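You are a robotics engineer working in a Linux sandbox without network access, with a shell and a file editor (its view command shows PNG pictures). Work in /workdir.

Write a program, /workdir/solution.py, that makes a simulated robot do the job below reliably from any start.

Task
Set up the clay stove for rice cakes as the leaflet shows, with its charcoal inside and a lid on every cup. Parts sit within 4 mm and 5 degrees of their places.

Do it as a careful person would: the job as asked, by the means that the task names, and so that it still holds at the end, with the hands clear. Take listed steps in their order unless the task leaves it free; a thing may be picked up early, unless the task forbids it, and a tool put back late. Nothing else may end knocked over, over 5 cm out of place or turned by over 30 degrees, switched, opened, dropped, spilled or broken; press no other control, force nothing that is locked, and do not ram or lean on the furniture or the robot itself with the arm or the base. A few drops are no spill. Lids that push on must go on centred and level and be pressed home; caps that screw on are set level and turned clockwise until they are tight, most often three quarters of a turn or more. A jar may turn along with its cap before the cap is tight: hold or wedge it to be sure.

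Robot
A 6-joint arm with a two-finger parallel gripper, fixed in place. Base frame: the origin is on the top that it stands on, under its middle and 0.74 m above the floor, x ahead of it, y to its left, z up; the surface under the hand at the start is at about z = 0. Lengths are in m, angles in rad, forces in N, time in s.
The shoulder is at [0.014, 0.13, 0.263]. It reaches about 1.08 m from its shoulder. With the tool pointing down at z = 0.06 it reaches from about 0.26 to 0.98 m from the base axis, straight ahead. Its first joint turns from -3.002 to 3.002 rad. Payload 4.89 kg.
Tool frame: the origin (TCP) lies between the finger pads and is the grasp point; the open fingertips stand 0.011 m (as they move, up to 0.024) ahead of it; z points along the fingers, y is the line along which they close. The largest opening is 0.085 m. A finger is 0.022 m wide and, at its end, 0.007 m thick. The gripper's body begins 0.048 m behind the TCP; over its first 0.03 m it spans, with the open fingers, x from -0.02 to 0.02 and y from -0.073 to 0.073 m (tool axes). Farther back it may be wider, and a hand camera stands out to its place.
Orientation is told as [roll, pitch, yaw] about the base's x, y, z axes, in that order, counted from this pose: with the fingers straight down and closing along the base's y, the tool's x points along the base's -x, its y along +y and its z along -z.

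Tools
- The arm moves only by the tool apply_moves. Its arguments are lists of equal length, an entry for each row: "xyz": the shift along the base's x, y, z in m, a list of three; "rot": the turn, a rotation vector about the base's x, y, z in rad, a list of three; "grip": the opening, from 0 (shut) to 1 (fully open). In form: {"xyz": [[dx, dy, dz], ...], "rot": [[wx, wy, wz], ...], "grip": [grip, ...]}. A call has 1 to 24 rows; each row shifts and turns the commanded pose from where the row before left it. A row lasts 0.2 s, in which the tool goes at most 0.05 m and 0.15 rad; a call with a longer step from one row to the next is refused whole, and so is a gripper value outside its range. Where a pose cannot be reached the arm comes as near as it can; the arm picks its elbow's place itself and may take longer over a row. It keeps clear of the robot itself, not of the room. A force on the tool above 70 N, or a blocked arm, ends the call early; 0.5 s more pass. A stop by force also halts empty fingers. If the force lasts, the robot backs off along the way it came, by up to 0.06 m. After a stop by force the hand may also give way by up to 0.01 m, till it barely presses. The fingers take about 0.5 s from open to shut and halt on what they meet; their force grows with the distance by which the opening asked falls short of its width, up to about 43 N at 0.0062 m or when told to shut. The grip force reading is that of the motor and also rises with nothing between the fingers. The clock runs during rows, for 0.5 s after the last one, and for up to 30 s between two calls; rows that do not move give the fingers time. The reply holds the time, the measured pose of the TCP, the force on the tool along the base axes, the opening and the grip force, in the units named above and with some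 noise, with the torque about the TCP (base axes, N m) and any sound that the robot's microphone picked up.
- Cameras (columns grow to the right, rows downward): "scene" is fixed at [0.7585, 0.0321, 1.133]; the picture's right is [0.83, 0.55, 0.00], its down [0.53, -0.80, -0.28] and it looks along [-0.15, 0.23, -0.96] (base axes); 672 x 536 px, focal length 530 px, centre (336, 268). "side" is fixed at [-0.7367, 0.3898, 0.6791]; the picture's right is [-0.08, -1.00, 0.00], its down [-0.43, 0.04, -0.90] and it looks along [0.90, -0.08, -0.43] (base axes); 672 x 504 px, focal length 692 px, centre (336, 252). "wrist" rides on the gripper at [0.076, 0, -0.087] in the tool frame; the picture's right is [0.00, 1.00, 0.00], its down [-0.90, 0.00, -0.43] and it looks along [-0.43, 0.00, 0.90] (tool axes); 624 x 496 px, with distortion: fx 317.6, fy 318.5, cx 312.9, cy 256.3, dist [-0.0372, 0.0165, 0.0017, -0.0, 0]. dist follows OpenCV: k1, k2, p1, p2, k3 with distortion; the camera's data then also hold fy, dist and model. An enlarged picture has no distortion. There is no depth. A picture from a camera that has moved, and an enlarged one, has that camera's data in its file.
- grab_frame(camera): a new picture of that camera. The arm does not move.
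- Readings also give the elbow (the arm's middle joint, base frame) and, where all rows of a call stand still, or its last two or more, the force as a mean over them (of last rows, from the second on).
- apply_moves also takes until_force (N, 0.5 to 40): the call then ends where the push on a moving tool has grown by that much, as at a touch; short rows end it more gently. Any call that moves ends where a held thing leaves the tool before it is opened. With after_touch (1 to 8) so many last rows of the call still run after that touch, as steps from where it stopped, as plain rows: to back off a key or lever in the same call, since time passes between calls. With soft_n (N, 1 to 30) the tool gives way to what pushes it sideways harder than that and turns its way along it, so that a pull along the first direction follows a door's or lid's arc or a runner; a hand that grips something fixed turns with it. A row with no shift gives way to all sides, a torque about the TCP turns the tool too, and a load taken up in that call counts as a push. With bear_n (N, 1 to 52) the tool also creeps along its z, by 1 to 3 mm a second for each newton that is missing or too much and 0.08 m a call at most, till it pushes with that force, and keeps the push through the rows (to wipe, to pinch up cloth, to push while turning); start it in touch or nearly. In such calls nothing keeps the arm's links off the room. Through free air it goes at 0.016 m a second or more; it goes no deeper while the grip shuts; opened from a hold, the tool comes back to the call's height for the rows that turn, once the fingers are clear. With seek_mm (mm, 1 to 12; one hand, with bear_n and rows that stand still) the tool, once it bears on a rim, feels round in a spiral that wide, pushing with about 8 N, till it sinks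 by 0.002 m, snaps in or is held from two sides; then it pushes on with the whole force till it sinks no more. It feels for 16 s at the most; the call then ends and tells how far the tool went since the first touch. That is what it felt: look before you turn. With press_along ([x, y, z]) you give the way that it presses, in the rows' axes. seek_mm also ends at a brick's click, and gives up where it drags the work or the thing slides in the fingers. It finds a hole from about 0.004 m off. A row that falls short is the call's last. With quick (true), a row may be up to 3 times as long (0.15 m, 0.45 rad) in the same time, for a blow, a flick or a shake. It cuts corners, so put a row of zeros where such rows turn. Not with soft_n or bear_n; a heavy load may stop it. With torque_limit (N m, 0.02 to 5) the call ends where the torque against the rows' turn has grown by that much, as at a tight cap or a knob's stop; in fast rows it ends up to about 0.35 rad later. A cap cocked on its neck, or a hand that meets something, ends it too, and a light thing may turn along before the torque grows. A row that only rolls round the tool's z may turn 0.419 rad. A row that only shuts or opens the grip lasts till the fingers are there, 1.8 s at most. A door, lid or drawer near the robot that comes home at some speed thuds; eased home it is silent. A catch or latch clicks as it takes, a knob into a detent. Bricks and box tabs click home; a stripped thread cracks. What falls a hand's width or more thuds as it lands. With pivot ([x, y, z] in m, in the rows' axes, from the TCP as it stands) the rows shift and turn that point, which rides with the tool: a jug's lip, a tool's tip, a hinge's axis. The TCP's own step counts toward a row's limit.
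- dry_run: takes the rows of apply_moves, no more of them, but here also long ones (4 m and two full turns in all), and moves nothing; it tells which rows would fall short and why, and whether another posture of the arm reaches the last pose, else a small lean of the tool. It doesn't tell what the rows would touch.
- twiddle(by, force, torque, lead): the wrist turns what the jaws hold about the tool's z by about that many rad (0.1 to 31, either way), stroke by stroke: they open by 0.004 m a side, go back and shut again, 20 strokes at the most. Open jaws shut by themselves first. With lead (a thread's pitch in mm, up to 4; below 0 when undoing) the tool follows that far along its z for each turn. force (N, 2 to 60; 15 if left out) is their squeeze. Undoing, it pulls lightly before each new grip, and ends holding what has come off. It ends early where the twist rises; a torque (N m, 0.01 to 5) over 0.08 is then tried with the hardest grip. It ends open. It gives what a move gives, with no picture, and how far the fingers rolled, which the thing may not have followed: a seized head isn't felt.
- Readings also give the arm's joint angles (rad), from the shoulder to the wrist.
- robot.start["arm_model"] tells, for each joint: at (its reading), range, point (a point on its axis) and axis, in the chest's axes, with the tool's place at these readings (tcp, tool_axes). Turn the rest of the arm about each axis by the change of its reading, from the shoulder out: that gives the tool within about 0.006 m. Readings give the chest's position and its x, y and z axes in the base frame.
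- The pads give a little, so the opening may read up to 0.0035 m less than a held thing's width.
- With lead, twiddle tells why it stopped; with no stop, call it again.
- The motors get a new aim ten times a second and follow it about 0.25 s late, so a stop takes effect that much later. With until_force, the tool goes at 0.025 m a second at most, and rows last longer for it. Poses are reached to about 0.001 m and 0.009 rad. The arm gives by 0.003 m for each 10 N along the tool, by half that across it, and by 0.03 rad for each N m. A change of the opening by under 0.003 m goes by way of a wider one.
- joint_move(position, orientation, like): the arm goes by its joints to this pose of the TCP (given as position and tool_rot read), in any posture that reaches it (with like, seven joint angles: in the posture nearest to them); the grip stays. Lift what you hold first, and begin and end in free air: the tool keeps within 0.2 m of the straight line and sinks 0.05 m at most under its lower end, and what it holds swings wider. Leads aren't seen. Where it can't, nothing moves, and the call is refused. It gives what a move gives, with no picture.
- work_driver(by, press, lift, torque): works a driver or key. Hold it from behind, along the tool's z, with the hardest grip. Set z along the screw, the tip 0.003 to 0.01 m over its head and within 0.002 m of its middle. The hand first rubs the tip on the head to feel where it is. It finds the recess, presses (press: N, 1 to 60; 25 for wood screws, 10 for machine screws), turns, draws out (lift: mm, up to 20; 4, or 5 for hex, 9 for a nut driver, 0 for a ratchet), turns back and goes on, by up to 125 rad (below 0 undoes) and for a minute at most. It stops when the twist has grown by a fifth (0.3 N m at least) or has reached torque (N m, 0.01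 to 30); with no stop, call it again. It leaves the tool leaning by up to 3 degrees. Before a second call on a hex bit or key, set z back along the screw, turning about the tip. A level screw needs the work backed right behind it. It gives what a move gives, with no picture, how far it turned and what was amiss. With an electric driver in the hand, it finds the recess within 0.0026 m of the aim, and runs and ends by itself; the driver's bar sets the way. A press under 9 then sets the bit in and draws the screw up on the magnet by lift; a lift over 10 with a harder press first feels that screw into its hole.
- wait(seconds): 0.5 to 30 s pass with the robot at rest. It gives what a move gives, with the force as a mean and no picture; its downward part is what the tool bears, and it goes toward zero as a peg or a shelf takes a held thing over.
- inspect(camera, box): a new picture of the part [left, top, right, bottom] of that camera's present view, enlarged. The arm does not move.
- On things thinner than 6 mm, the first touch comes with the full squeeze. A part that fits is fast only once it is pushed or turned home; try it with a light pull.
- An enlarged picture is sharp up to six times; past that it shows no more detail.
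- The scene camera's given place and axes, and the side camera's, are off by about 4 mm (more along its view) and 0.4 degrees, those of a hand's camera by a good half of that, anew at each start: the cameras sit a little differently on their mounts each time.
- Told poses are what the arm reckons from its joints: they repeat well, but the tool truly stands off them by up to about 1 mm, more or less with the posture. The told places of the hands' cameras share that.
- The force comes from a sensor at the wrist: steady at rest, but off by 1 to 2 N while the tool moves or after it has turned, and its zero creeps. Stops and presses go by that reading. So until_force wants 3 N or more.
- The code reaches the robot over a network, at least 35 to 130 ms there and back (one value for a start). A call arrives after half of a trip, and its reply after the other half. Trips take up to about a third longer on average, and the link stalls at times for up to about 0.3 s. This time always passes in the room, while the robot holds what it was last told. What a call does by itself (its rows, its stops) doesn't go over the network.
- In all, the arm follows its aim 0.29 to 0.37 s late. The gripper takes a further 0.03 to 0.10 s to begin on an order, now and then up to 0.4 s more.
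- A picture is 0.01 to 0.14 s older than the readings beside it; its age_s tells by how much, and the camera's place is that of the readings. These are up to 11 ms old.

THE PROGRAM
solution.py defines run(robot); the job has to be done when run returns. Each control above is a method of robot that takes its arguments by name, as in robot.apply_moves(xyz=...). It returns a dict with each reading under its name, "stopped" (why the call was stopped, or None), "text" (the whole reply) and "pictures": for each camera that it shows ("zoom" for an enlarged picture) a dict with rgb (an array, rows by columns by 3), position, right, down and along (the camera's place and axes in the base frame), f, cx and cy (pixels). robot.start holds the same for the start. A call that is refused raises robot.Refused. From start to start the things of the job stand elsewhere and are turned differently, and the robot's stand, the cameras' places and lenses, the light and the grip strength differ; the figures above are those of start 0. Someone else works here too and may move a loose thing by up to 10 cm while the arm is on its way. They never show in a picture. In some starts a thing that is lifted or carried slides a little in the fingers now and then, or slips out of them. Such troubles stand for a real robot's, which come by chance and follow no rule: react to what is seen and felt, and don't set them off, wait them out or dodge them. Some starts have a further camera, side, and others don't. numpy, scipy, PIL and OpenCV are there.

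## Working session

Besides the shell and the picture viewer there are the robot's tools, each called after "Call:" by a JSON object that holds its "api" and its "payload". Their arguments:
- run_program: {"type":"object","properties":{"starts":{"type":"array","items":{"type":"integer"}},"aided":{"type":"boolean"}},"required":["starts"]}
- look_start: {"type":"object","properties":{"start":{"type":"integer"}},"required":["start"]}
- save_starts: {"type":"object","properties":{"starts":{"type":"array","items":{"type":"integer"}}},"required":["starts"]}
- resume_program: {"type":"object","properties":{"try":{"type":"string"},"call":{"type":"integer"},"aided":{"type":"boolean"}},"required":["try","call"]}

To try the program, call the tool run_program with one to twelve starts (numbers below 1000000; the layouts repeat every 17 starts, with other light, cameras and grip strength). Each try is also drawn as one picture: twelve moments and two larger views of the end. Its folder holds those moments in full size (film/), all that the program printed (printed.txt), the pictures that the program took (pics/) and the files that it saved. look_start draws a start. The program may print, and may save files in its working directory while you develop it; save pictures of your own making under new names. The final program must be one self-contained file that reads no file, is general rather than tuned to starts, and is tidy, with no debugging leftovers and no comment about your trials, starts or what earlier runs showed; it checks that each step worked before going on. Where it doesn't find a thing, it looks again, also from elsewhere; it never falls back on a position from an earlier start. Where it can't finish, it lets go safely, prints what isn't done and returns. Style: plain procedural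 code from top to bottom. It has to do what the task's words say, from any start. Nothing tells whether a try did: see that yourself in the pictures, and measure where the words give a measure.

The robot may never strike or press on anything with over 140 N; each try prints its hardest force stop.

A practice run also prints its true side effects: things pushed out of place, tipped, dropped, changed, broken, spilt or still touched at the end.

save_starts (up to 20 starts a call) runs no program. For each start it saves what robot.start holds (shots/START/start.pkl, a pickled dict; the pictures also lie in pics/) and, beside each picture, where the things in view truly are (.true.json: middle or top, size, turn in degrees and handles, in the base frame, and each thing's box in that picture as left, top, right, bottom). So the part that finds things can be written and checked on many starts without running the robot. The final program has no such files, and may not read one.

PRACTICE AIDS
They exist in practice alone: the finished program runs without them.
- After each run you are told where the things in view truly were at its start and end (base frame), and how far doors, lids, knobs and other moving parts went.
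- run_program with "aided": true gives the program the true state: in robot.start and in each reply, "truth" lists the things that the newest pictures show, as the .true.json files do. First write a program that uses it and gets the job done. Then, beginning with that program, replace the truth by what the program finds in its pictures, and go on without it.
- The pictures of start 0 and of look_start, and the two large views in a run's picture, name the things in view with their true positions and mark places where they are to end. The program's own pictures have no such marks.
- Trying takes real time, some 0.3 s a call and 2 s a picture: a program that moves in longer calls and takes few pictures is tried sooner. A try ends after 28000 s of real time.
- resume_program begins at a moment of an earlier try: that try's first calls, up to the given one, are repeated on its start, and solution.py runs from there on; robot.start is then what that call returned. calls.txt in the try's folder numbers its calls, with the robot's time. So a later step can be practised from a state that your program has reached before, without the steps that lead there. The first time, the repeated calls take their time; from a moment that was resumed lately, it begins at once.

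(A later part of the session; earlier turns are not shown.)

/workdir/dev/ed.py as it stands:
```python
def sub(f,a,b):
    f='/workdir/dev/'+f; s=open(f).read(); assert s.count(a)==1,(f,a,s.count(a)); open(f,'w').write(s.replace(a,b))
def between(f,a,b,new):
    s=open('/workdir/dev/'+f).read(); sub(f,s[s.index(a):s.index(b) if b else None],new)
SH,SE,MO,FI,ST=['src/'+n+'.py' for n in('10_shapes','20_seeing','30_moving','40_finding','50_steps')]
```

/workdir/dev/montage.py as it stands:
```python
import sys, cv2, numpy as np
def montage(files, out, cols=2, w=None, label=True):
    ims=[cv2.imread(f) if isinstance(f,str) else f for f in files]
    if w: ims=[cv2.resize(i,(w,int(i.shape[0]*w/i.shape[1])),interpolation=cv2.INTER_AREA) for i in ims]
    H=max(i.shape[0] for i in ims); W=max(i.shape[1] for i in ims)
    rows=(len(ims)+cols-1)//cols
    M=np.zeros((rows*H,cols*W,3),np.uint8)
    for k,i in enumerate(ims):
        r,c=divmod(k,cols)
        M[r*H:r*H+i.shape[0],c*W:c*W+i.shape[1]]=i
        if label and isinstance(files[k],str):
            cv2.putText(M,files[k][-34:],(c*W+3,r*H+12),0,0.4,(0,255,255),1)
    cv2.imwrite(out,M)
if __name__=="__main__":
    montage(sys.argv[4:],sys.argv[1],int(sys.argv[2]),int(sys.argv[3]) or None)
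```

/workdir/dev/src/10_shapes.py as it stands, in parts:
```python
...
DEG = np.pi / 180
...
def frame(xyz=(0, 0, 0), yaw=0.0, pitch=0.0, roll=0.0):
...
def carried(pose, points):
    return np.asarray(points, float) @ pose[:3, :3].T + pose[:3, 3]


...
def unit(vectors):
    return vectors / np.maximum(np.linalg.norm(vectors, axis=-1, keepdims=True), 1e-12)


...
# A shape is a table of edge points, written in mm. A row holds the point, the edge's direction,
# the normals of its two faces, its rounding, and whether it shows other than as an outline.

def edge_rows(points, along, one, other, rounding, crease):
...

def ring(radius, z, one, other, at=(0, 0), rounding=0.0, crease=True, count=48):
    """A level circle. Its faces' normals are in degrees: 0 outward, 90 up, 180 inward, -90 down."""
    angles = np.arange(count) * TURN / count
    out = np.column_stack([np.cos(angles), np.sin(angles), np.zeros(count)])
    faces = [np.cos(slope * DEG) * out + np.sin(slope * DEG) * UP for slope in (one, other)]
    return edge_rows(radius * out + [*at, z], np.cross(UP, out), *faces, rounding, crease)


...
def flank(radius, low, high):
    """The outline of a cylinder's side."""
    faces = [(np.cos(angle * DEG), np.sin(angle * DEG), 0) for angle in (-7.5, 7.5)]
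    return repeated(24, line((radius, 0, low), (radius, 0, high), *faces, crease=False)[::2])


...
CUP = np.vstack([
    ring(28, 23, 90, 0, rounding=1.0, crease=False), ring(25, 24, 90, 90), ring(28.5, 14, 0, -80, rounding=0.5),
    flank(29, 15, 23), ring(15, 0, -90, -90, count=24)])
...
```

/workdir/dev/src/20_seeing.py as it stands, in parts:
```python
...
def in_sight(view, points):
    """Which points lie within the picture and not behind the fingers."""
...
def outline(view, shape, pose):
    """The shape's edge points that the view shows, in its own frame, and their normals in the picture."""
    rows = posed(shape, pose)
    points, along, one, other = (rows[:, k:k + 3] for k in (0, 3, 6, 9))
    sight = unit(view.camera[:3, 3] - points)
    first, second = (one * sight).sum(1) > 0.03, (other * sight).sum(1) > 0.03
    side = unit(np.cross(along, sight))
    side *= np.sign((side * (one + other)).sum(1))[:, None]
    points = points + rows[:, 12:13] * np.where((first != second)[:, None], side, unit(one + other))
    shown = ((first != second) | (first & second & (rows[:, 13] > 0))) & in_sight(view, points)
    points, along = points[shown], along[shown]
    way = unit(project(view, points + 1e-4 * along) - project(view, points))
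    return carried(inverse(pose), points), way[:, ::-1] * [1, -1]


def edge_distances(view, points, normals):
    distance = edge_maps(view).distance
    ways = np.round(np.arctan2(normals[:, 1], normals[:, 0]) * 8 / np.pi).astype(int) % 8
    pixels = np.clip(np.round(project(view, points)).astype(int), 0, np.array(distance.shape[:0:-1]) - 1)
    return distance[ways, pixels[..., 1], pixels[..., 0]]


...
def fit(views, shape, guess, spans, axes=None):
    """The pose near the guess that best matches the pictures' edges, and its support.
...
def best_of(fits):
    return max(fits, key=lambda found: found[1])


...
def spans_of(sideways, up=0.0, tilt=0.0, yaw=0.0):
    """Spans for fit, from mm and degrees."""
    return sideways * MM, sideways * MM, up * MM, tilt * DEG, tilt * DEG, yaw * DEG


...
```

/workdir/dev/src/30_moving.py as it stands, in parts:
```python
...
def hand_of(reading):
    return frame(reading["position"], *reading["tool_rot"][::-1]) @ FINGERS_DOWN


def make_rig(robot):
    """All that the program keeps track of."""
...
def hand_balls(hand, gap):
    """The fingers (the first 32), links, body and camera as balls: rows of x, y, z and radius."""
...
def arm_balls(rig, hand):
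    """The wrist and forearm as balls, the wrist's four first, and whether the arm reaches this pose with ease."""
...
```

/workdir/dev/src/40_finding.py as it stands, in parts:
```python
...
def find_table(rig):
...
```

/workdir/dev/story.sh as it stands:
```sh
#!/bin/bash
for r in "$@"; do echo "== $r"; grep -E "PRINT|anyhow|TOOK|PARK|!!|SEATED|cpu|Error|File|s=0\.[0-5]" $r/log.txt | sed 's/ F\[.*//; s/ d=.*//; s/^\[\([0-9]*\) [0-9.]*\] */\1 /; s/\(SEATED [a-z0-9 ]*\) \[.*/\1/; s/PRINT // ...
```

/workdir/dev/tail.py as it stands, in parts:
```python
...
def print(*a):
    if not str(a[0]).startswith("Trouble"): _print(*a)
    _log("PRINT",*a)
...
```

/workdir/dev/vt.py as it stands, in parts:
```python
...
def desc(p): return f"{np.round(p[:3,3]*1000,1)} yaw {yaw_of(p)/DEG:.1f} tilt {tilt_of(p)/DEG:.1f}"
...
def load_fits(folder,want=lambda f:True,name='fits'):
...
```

```bash
cd /workdir; dev/story.sh runs/016_* | grep -v "^[0-9]* SEATED" | sed 's/ ypr//; s/, /,/g; s/fit //' | cut -c1-110
```

```text
== runs/016_start12
62 TOOK grate  [108,283,31] [83,6,0]
68 LAID grate [8,338,-0] yaw -17 tilt 0.1
83 anyhow GRATE s=1.00 [8,338,0] yaw -107 tilt 0.2
83 Trouble with the grate: laid aside.
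104 TOOK grate  [8,338,30] [102,-0,-0]
124 TOOK charcoal  [236,188,43] [49,12,0]
147 TOOK door  [358,150,80] [113,-7,0]
154 LAID door [437,66,3] yaw 8 tilt 50.1
171 anyhow DOOR s=0.96 [436,73,5] yaw -171 tilt 88.7
171 Trouble with the door: laid aside.
194 TOOK door  [446,7,28] [-81,32,-0]
201 PARKED [403,82,98] [-81,-56,0]
221 anyhow DOOR s=0.90 [414,12,0] yaw 8 tilt 0.2
230 TOOK door  [414,14,72] [-81,-6,0]
254 TOOK plate  [299,351,25] [61,-0,-0]
261 LAID plate [197,338,0] yaw 61 tilt 0.2
285 anyhow PLATE s=0.93 [198,339,0] yaw 133 tilt 0.2
285 Trouble with the cup plate: laid aside.
314 TOOK plate  [229,322,25] [61,-0,-0]
332 TOOK cup FALLEN [716,106,24] [-45,60,0]
340 LAID cup [537,-11,57] yaw -16 tilt 122.8
359 anyhow CUP s=0.77 [559,16,-13] yaw -30 tilt 1.2
378 anyhow CUP s=0.93 [559,16,-14] yaw -150 tilt 1.2
387 anyhow CUP s=0.46 [541,223,105] yaw 20 tilt 1.9
398 anyhow CUP s=0.97 [813,195,-0] yaw 130 tilt 1.0
398 Trouble with cup 1: laid aside.
430 TOOK cup  [713,235,35] [29,6,0]
444 Trouble with cup 2: the fingers cannot get at the cup.
462 Trouble with cup 2: the fingers cannot get at the cup.
480 Trouble with cup 2: the fingers cannot get at the cup.
498 Trouble with cup 2: the fingers cannot get at the cup.
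525 TOOK cup  [811,283,34] [39,-0,0]
542 TOOK cup  [909,101,34] [10,0,0]
544 !! apply_moves [0.8742,0.1347,0.1166] [-0,0,0] ['stopped in row 10: the held thing left the tool; the comm
544 Trouble with cup 3: stopped in row 10: the held thing left the tool; the commanded pose is now the measure
557 Trouble with cup 3: the arm fell short.
561 measure CUP s=0.12 [871,134,80] yaw 0 tilt 3.0
572 Trouble with cup 3: the arm fell short.
573 Trouble with cup 3: the arm fell short.
585 TOOK cup  [909,247,34] [20,-0,-0]
587 !! apply_moves [0.8874,0.2528,0.1022] [0,0,-2] ['stopped in row 8: the held thing left the tool; the comma
587 Trouble with cup 3: stopped in row 8: the held thing left the tool; the commanded pose is now the measured
606 anyhow CUP s=0.97 [909,248,-0] yaw 150 tilt 0.6
634 TOOK cup  [909,248,34] [20,-0,0]
657 TOOK lid  [719,379,39] [70,0,-0]
662 LAID lid [542,223,139] yaw -0 tilt 0.1
674 anyhow LID s=0.83 [541,223,140] yaw 130 tilt 0.1
674 Trouble with lid 1: laid aside.
708 TOOK lid  [669,470,39] [30,-0,-0]
741 The stove is set up.
741 cpu 258
== runs/016_start2
46 measure_mouth STOVE_MOUTH s=0.00 [543,274,0] yaw -3 tilt 0.0
84 TOOK grate  [131,212,32] [75,17,-0]
90 LAID grate [625,368,157] yaw -4 tilt 19.6
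109 anyhow GRATE s=1.00 [544,370,61] yaw 19 tilt 13.0
109 Trouble with the grate: laid aside.
127 TOOK grate  [537,371,91] [29,-11,-6]
150 TOOK charcoal  [272,208,43] [40,37,0]
159 LAID charcoal [422,286,22] yaw -89 tilt 85.2
173 anyhow CHARCOAL s=0.93 [381,291,22] yaw 83 tilt 89.6
173 Trouble with the charcoal: laid aside.
194 TOOK charcoal FALLEN [394,292,33] [2,-41,-13]
203 PARKED [548,124,67] [2,50,0]
212 TOOK charcoal  [494,122,42] [17,0,-0]
233 TOOK door  [358,135,80] [94,-7,0]
241 LAID door [444,235,3] yaw 64 tilt 61.3
258 anyhow DOOR s=0.93 [449,234,4] yaw 64 tilt 87.9
258 Trouble with the door: laid aside.
282 TOOK door  [384,265,24] [155,55,1]
310 TOOK plate  [298,356,25] [74,0,0]
327 TOOK cup  [721,196,34] [30,0,-0]
336 LAID cup [610,244,4] yaw 103 tilt 18.1
351 anyhow CUP s=0.98 [610,245,-0] yaw -120 tilt 0.3
351 Trouble with cup 1: laid aside.
378 TOOK cup  [615,241,37] [150,-26,-0]
399 TOOK cup  [721,286,34] [19,0,0]
416 TOOK cup  [808,91,34] [10,-0,0]
435 TOOK lid FALLEN [726,364,20] [-75,60,0]
442 LAID lid [540,356,173] yaw 21 tilt 117.0
458 anyhow LID s=0.76 [535,374,158] yaw 39 tilt 174.3
458 Trouble with lid 1: laid aside.
486 TOOK lid FALLEN [533,380,164] [100,30,0]
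494 PARKED [290,325,67] [100,-54,0]
503 measure LID s=0.45 [268,424,0] yaw 0 tilt 0.0
519 anyhow LID s=0.91 [258,414,27] yaw 84 tilt 134.3
528 TOOK lid FALLEN [269,420,30] [26,38,-2]
535 PARKED [199,419,65] [26,-50,0]
547 TOOK lid  [238,441,39] [69,0,0]
564 TOOK lid  [705,465,39] [80,0,0]
597 The stove is set up.
597 cpu 165
== runs/016_start3
59 TOOK grate  [126,228,32] [77,17,-0]
66 LAID grate [548,374,111] yaw -32 tilt 1.3
78 anyhow GRATE s=0.93 [533,369,61] yaw 87 tilt 14.3
78 Trouble with the grate: laid aside.
97 TOOK grate  [526,365,91] [37,-14,-2]
115 TOOK charcoal FALLEN [329,170,29] [90,59,0]
121 LAID charcoal [504,403,90] yaw -0 tilt 59.8
136 anyhow CHARCOAL s=0.93 [491,368,98] yaw 48 tilt 114.7
136 Trouble with the charcoal: laid aside.
156 TOOK charcoal FALLEN [488,378,102] [-80,46,-9]
163 PARKED [355,202,89] [-80,-19,0]
173 TOOK charcoal  [360,175,42] [29,0,-0]
196 TOOK door  [478,131,80] [-71,-7,0]
202 LAID door [538,397,103] yaw 19 tilt 25.0
217 anyhow DOOR s=0.55 [537,390,100] yaw -22 tilt 143.3
231 anyhow DOOR s=0.34 [840,387,0] yaw 129 tilt 123.9
243 anyhow DOOR s=0.40 [894,503,4] yaw 72 tilt 99.6
259 anyhow DOOR s=0.83 [548,415,62] yaw -22 tilt 35.1
259 Trouble with the door: laid aside.
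279 TOOK door  [531,375,121] [-112,39,0]
287 check_load DOOR s=0.59 [525,228,66] yaw 2 tilt 3.1
310 Trouble with the door: the door does not go down into its place.
316 PARKED [625,42,124] [-86,23,4]
334 measure DOOR s=0.24 [621,70,-2] yaw 133 tilt 0.0
346 anyhow DOOR s=0.96 [629,90,4] yaw -3 tilt 87.9
354 TOOK door  [623,19,23] [-94,61,-1]
383 TOOK plate  [270,375,25] [82,-0,-0]
388 LAID plate [539,374,139] yaw 10 tilt 0.0
407 anyhow PLATE s=0.93 [539,373,138] yaw -133 tilt 7.0
407 Trouble with the cup plate: laid aside.
417 measure_top STOVE_COVERED s=0.38 [539,373,2] yaw 10 tilt 0.0
435 measure_top STOVE_RIM s=0.38 [524,364,-0] yaw 0 tilt 0.0
453 measure_top STOVE_COVERED s=0.38 [539,372,2] yaw 10 tilt 0.0
465 Trouble with the cup plate: the stove is not to be made out.
471 TOOK plate  [510,397,161] [46,-6,-3]
488 TOOK cup  [708,173,34] [10,-0,0]
494 LAID cup [525,291,124] yaw -0 tilt 0.4
507 anyhow CUP s=1.00 [524,291,121] yaw -70 tilt 0.5
507 Trouble with cup 1: laid aside.
535 TOOK cup  [697,267,34] [20,0,-0]
552 TOOK cup  [805,179,34] [10,0,0]
558 LAID cup [549,395,145] yaw 44 tilt 0.1
571 anyhow CUP s=1.00 [560,413,128] yaw 42 tilt 25.5
571 Trouble with cup 3: laid aside.
596 TOOK cup  [565,422,163] [54,3,-1]
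614 TOOK lid  [708,379,40] [60,5,0]
619 LAID lid [484,404,139] yaw 0 tilt 0.1
632 anyhow LID s=0.95 [485,405,136] yaw -110 tilt 8.6
632 Trouble with lid 1: laid aside.
660 TOOK lid  [484,411,175] [49,5,-6]
677 TOOK lid  [698,468,39] [70,-0,-0]
683 LAID lid [533,298,146] yaw 0 tilt 0.2
695 anyhow LID s=0.93 [532,297,144] yaw 60 tilt 16.9
695 Trouble with lid 2: laid aside.
723 TOOK lid  [522,289,182] [40,-16,-0]
756 The stove is set up.
756 cpu 303
== runs/016_start8
59 TOOK grate  [99,274,31] [83,6,-0]
78 TOOK charcoal  [355,199,42] [29,0,0]
84 LAID charcoal [565,350,72] yaw -29 tilt 0.2
96 anyhow CHARCOAL s=0.93 [580,351,108] yaw 43 tilt 157.0
96 Trouble with the charcoal: laid aside.
115 TOOK charcoal  [577,351,109] [1,6,-0]
138 TOOK door  [477,83,80] [59,-7,-0]
141 Trouble with the door: the hand met something on its way down.
147 PARKED [625,6,127] [59,-7,-0]
173 TOOK door  [631,14,72] [59,-7,-0]
191 TOOK plate  [299,350,25] [73,0,0]
196 LAID plate [519,349,134] yaw 74 tilt 0.1
215 anyhow PLATE s=0.92 [519,348,124] yaw 1 tilt 0.0
215 Trouble with the cup plate: laid aside.
246 TOOK cup FALLEN [666,150,32] [44,60,-0]
254 LAID cup [506,408,171] yaw -126 tilt 138.0
267 anyhow CUP s=0.71 [496,409,122] yaw 134 tilt 1.8
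277 anyhow CUP s=0.51 [453,324,106] yaw 50 tilt 5.4
287 anyhow CUP s=0.50 [520,348,105] yaw -20 tilt 1.8
293 !! apply_moves [0.448,0.5603,0.2695] [1,-1,-0] ['stopped in row 15: the arm was blocked (hand on something
293 Trouble with cup 1: stopped in row 15: the arm was blocked (hand on something outside); the commanded pose
294 !! apply_moves [0.4399,0.5586,0.2929] [1,-1,-1] ['stopped in row 3: the arm was blocked (hand on something
294 Trouble with cup 1: stopped in row 3: the arm was blocked (hand on something outside); the commanded pose 
299 measure CUP s=0.12 [506,408,191] yaw -126 tilt 141.3
311 anyhow CUP s=0.72 [495,408,122] yaw 90 tilt 1.0
320 anyhow CUP s=0.48 [519,349,105] yaw -60 tilt 1.2
330 anyhow CUP s=0.52 [452,324,105] yaw 140 tilt 2.6
336 !! apply_moves [0.448,0.5607,0.2688] [0,-1,-0] ['stopped in row 15: the arm was blocked (hand on something
336 Trouble with cup 1: stopped in row 15: the arm was blocked (hand on something outside); the commanded pose
337 !! apply_moves [0.4399,0.5584,0.2919] [1,-1,-1] ['stopped in row 3: the arm was blocked (hand on something
337 Trouble with cup 1: stopped in row 3: the arm was blocked (hand on something outside); the commanded pose 
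342 measure CUP s=0.17 [509,403,185] yaw -132 tilt 162.7
354 anyhow CUP s=0.71 [495,409,122] yaw 90 tilt 1.4
364 anyhow CUP s=0.53 [452,324,105] yaw 110 tilt 3.9
374 anyhow CUP s=0.46 [519,348,105] yaw 70 tilt 1.1
380 !! apply_moves [0.4484,0.5726,0.2693] [0,-1,0] ['stopped in row 15: the arm was blocked (hand on something
380 Trouble with cup 1: stopped in row 15: the arm was blocked (hand on something outside); the commanded pose
381 !! apply_moves [0.4474,0.5711,0.2702] [0,-1,-0] ['stopped in row 2: the arm was blocked (hand on something
381 Trouble with cup 1: stopped in row 2: the arm was blocked (hand on something outside); the commanded pose 
389 TOOK cup  [742,92,34] [10,-0,0]
403 measure CUP s=0.20 [508,403,185] yaw -132 tilt 163.6
415 anyhow CUP s=0.48 [452,324,106] yaw 169 tilt 4.6
425 anyhow CUP s=0.47 [522,276,105] yaw -20 tilt 2.6
435 anyhow CUP s=0.78 [495,408,122] yaw 60 tilt 0.7
441 TOOK cup  [495,408,156] [70,-0,-0]
447 LAID cup [532,285,130] yaw 60 tilt 0.7
460 anyhow CUP s=0.97 [533,284,122] yaw 90 tilt 0.3
460 Trouble with cup 2: laid aside.
485 TOOK cup  [712,268,34] [20,0,0]
488 Trouble with cup 2: the hand met something on its way down.
495 PARKED [656,149,89] [40,-0,0]
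518 TOOK cup  [657,148,34] [10,-0,-0]
520 !! apply_moves [0.6568,0.1486,0.1785] [0,-0,-0] ['stopped in row 8: the held thing left the tool; the comm
520 Trouble with cup 2: stopped in row 8: the held thing left the tool; the commanded pose is now the measured
537 anyhow CUP s=1.00 [656,150,-0] yaw -70 tilt 0.7
564 TOOK cup  [807,224,34] [19,0,0]
567 Trouble with cup 2: the hand met something on its way down.
574 PARKED [738,229,89] [39,0,-0]
597 TOOK cup  [738,228,34] [20,-0,0]
600 Trouble with cup 2: the hand met something on its way down.
607 PARKED [738,230,89] [40,0,0]
629 TOOK cup  [925,168,34] [10,0,-0]
632 Trouble with cup 2: the hand met something on its way down.
639 PARKED [279,284,90] [39,0,-0]
662 TOOK cup  [279,283,34] [49,-0,0]
664 !! apply_moves [0.2837,0.2849,0.1964] [0,-0,-0] ['stopped in row 11: the held thing left the tool; the com
664 Trouble with cup 2: stopped in row 11: the held thing left the tool; the commanded pose is now the measure
683 anyhow CUP s=0.94 [237,335,-12] yaw -50 tilt 2.6
694 anyhow CUP s=0.46 [449,318,107] yaw 145 tilt 26.3
704 anyhow CUP s=0.99 [519,349,121] yaw -90 tilt 0.7
717 anyhow CUP s=0.45 [474,405,105] yaw -30 tilt 1.2
731 anyhow CUP s=0.51 [446,323,107] yaw -32 tilt 26.5
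741 anyhow CUP s=0.47 [474,405,105] yaw 100 tilt 2.9
755 anyhow CUP s=0.92 [238,336,-13] yaw -120 tilt 0.2
779 TOOK cup  [926,272,34] [20,0,0]
782 Trouble with cup 2: the hand met something on its way down.
782 Stopping: cup 2 does not get into its place.
789 PARKED [332,203,90] [39,0,0]
790 Not in place: cup 2,cup 3,lid 1,lid 2.
790 cpu 534
```

```bash
cd /workdir; python3 dev/montage.py /tmp/a.png 1 1600 runs/016_start12/f359_anyhow_CUP.jpg runs/016_start8/f683_anyhow_CUP.jpg runs/016_start8/f460_anyhow_CUP.jpg; head -1 runs/016_start8/log.txt; python3 - <<'E'
import pickle,numpy as np
for f,ix in (('016_start8',(290,292,293,294)),('016_start12',(555,556,557,572,573))):
  C=pickle.load(open(f'runs/{f}/calls.pkl','rb'))
  for i in ix:
    n,k,r=C[i-1]
    print(i,n,r.get('position'),r.get('tool_rot'),r.get('joint angles'),r.get('stopped'), np.round(np.sum(k.get('xyz',[0]),0),3),np.round(np.sum(k.get('rot',[0]),0),2), [l for l in r['text'].split('\n') if 'short' in l][:1])
E
```

```text
[21 28.9] stove [516.0, 347.0, 0.0] yaw 6.0 tilt 0.0 leaflet [555.0, 521.0, 0.0] yaw 0.0 tilt 0.0
290 grab_frame None None None None 0 0 []
292 apply_moves [0.4704, 0.5158, 0.2869] [0.003, -0.379, 0.112] [0.778, 0.339, 0.0, 1.716, 2.36, 1.799, 0.632] None [-0.022  0.099 -0.033] [ 0.29 -0.12 -2.14] []
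293 apply_moves [0.448, 0.5603, 0.2695] [0.005, -0.604, -1.124] [0.946, 0.688, 0.0, 1.121, 1.494, 2.094, 2.154] stopped in row 15: the arm was blocked (hand on something outside); the commanded pose is now the measured one [-0.025  0.065 -0.021] [-0.12 -0.19 -1.39] []
294 apply_moves [0.4399, 0.5586, 0.2929] [-0.005, -0.611, -1.119] [0.955, 0.668, 0.0, 1.089, 1.428, 2.094, 2.164] stopped in row 3: the arm was blocked (hand on something outside); the commanded pose is now the measured one [-0.01   0.02   0.033] [0. 0. 0.] []
555 apply_moves [0.895, 0.0628, 0.1242] [0.009, 0.442, -0.719] [-0.155, 1.41, 0.0, 0.035, 1.07, 1.333, 0.522] None [0.005 0.051 0.071] [-0.18 -0.27  2.2 ] ['out of reach, approached as far as the arm can: row 15 (row 15: joint 3 at its end (1 is at the shoulder); short by 0.003 m and 0.052 rad)']
556 dry_run None None None None [-0.01  -0.049  0.232] [ 0.34 -0.68  2.34] []
557 apply_moves [0.8928, 0.0626, 0.1441] [0.01, 0.438, -0.721] [-0.155, 1.393, 0.0, 0.021, 1.04, 1.333, 0.522] None [-0.     0.     0.073] [ 0.  0. -0.] ['out of reach, approached as far as the arm can: row 2 (row 2: joint 3 at its end (1 is at the shoulder); short by 0.017 m and 0.0 rad)']
572 apply_moves [0.8927, 0.063, 0.1444] [0.008, 0.438, -0.721] [-0.155, 1.393, 0.0, 0.021, 1.042, 1.333, 0.524] None [0.    0.    0.073] [ 0.  0. -0.] ['out of reach, approached as far as the arm can: row 2 (row 2: joint 3 at its end (1 is at the shoulder); short by 0.017 m and 0.0 rad)']
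573 apply_moves [0.8931, 0.0614, 0.1488] [0.01, 0.434, -0.721] [-0.157, 1.388, 0.0, 0.021, 1.038, 1.333, 0.524] None [ 0.013 -0.011  0.036] [0. 0. 0.] ['out of reach, approached as far as the arm can: row 1 (row 1: joint 3 at its end (1 is at the shoulder); short by 0.006 m and 0.0 rad)']
```

View /tmp/a.png

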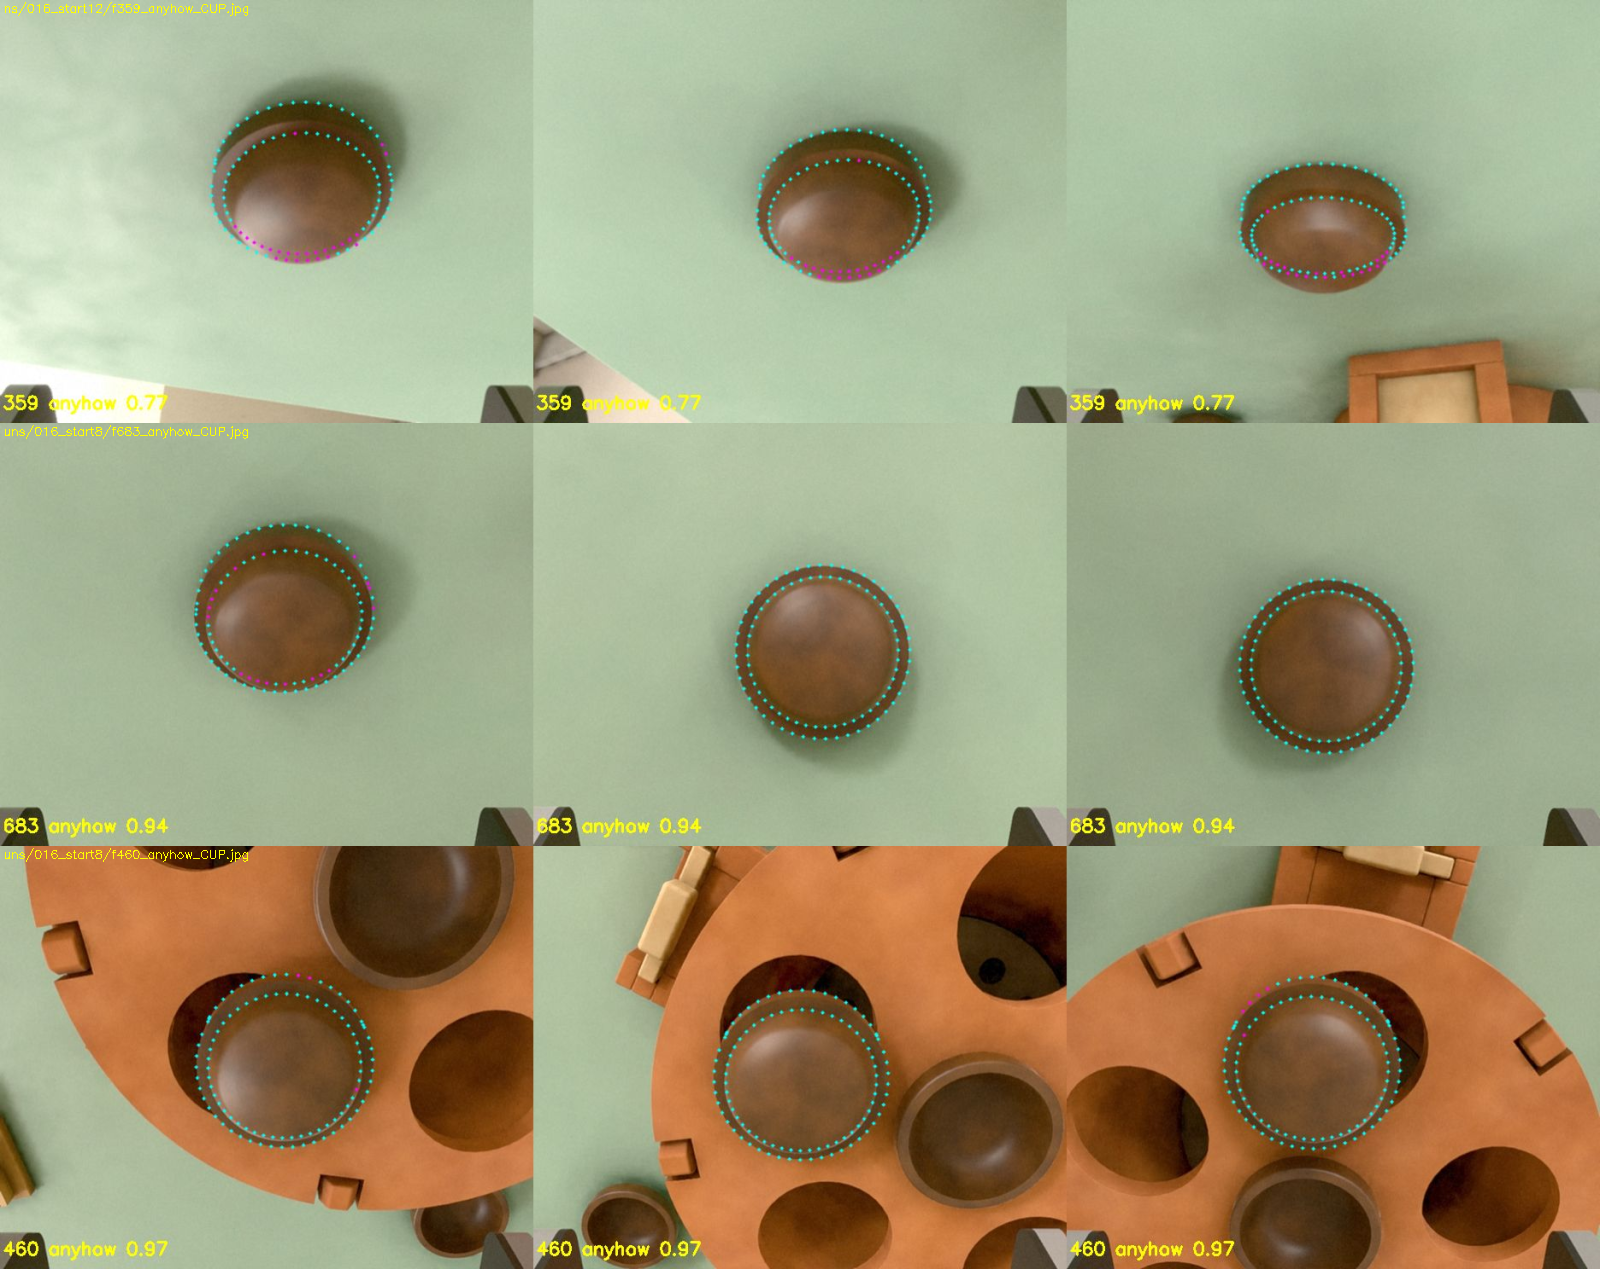

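```bash
cd /workdir/dev; cat > t11.py <<'E'
from vt import *
start=pickle.load(open('/workdir/runs/016_start8/start.pkl','rb')); rig=make_rig(Record(start=start)); find_table(rig); print(rig.table.reshape(-1,2).T*1000)
C=pickle.load(open('/workdir/runs/016_start8/calls.pkl','rb'))
for i in (293,294,380,381):
    h=hand_of(C[i-1][2]); print(arm_balls(rig,h)[0][:4,:3].ravel()*1000,(hand_balls(h,.085)@[0,1,0,1]).max())
for f in sorted(glob.glob('/workdir/runs/015_*')):
    rig=make_rig(Record(start=pickle.load(open(f+'/start.pkl','rb')))); find_table(rig)
    print(f,rig.table.reshape(-1,2).max(0),max(arm_balls(rig,hand_of(r))[0][:4,1].max() for n,k,r in pickle.load(open(f+'/calls.pkl','rb')) if 'position' in r))
E
python3 t11.py; python3 montage.py /tmp/a.png 2 1200 ../start0/pics/000_side.png ../start0/pics/000_scene.png
```

```text
[[1170. 1167. 1158. 1155. 1125.  102.   39. -120. -123. -123.  -42.  120.  186.  759.  843.  888. 1128. 1164. 1167. 1170.]
 [ 674.  686.  719.  725.  728.  731.  731.  551.  512.  149.   -7. -121. -124. -127. -127. -106.    8.   26.   29.  602.]]
[387.52 683.73 468.68 331.95 606.56 499.62 386.32 567.41 499.62 440.68 528.25 499.62] 0.7043042584536447
[380.38 684.03 491.11 325.71 606.83 523.55 380.39 568.11 523.55 435.07 529.39 523.55] 0.7042604018628671
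[387.98 696.06 468.48 333.2  618.53 499.91 387.92 579.86 499.91 442.63 541.2  499.91] 0.7166307466914871
[388.19 695.8  468.97 333.53 618.5  501.18 388.23 579.82 501.18 442.93 541.13 501.18] 0.7161551443197907
/workdir/runs/015_start12 [1.17 0.73] 0.5185213769786919
/workdir/runs/015_start27 [1.17 0.73] 0.5186668277454917
/workdir/runs/015_start28 [1.17 0.74] 0.6396921062574707
/workdir/runs/015_start29 [1.17 0.74] 0.5703
/workdir/runs/015_start30 [1.16 0.72] 0.5554219504049149
/workdir/runs/015_start31 [1.15 0.74] 0.5241
/workdir/runs/015_start34 [1.18 0.73] 0.4982682091811189
/workdir/runs/015_start40 [1.17 0.74] 0.5225381799563543
```

View /tmp/a.png

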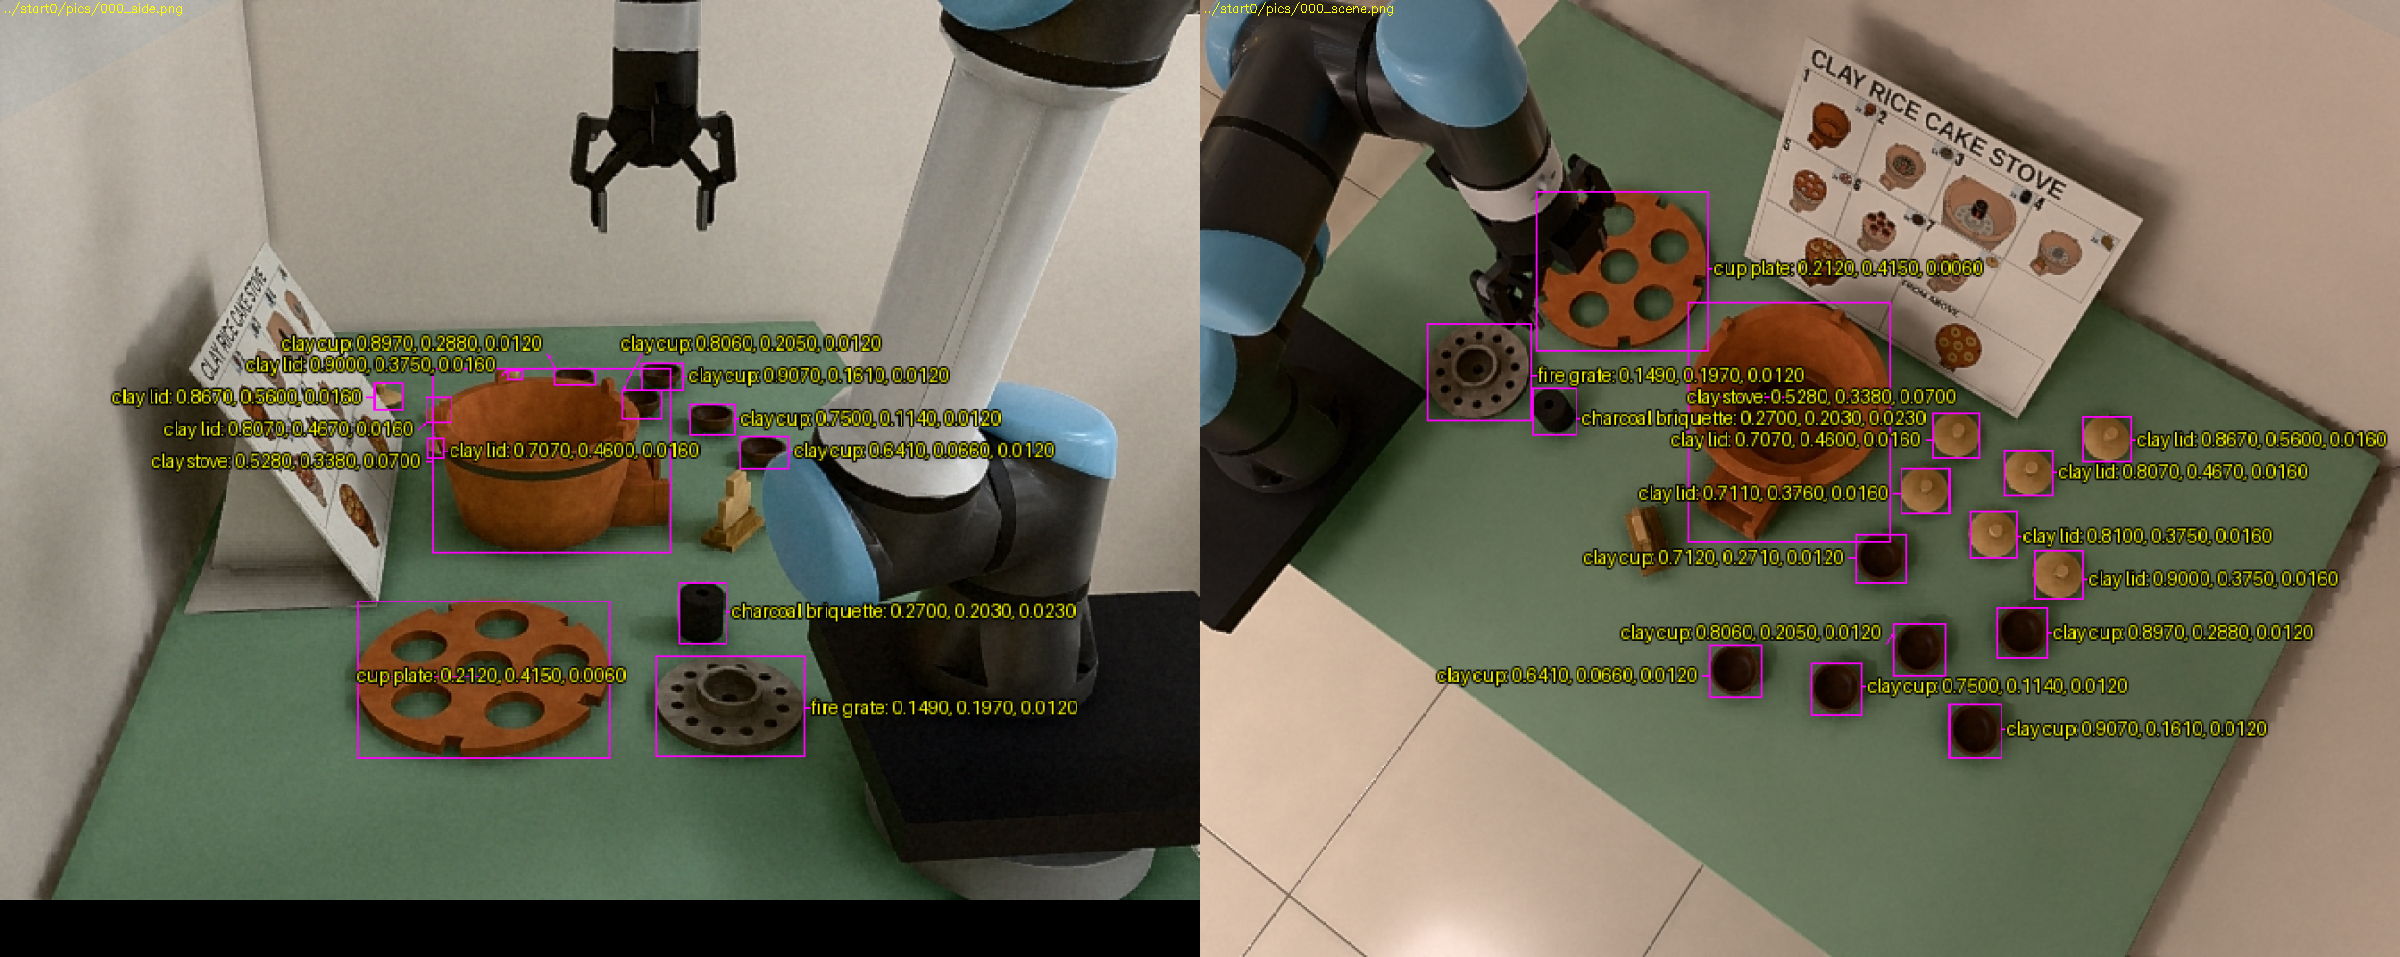

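```bash
cd /workdir/dev; cp -r src src_v3; python3 - <<'E'
from ed import *
s=open(SH).read()
s=s.replace("crease=False","shows=OUTLINE").replace("crease=True","shows=SHARP").replace("crease","shows")
s=s.replace('''and whether it shows other than as an outline.
''','''and when it shows: with one face in sight (an outline),
# with both (a crease), or in either case.

OUTLINE, CREASE, SHARP = 1, 2, 3

''')
open(SH,'w').write(s)
sub(SE,"shown = ((first != second) | (first & second & (rows[:, 13] > 0))) & in_sight(view, points)","shown = ((first.astype(int) + second) & rows[:, 13].astype(int) > 0) & in_sight(view, points)")
E
cat > t12.py <<'E'
from vt import *
F=load_fits('/workdir/runs/016_start12',lambda f:f['call'] in(359,378),'any')+load_fits('/workdir/runs/016_start8',lambda f:f['call'] in(267,435,460,683),'any')
base=np.vstack([CUP[:-24],ring(25,14,-10,-90,shows=CREASE)])
P=[]
for f in F:
    p=best_of(f['fits'])[0]@frame((0,0,.038),pitch=np.pi); p,s=fit(f['views'],base,p,spans_of(2,2,3)); P.append(p); print(f['call'],desc(p),round(s,2),[round(np.arccos(unit(v.camera[:3,3]-p[:3,3])[2])/DEG) for v in f['views']])
for rho in (6,8,9,10,11,12,14):
    print(rho,[f"{r}:{np.mean([np.minimum(edge_distances(v,carried(p,o[0]),o[1]),4).mean() for f,p in zip(F,P) for v in f['views'] for o in [outline(v,ring(r-rho,rho,-35,-90,rounding=rho,shows=OUTLINE),p)] if len(o[0])]):.2f}" for r in (22,23,24,25,26,27)])
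E
python3 t12.py
```

```text
359 [559.6  17.   23.8] yaw 150.0 tilt 178.8 0.89 [44, 46, 60]
378 [559.7  16.8  22.9] yaw 30.0 tilt 179.2 0.96 [24, 24, 24]
267 [495.4 408.8 159.2] yaw -45.5 tilt 179.9 0.84 [48, 48, 47]
435 [495.3 408.9 159.2] yaw -120.0 tilt 179.5 0.89 [37, 36, 46]
460 [533.3 284.7 159.8] yaw -90.0 tilt 179.7 0.98 [21, 23, 22]
683 [237.9 335.6  23.8] yaw 130.0 tilt 177.1 0.95 [32, 5, 3]
6 ['22:2.49', '23:3.53', '24:3.82', '25:3.81', '26:3.81', '27:3.76']
8 ['22:0.98', '23:2.26', '24:3.56', '25:3.84', '26:3.85', '27:3.90']
9 ['22:0.87', '23:1.32', '24:3.02', '25:3.80', '26:3.85', '27:3.89']
10 ['22:1.83', '23:0.66', '24:2.15', '25:3.51', '26:3.81', '27:3.85']
11 ['22:3.03', '23:0.99', '24:1.10', '25:3.01', '26:3.76', '27:3.86']
12 ['22:3.75', '23:2.16', '24:0.64', '25:1.85', '26:3.53', '27:3.80']
14 ['22:3.85', '23:3.78', '24:2.47', '25:0.71', '26:1.56', '27:3.30']
```

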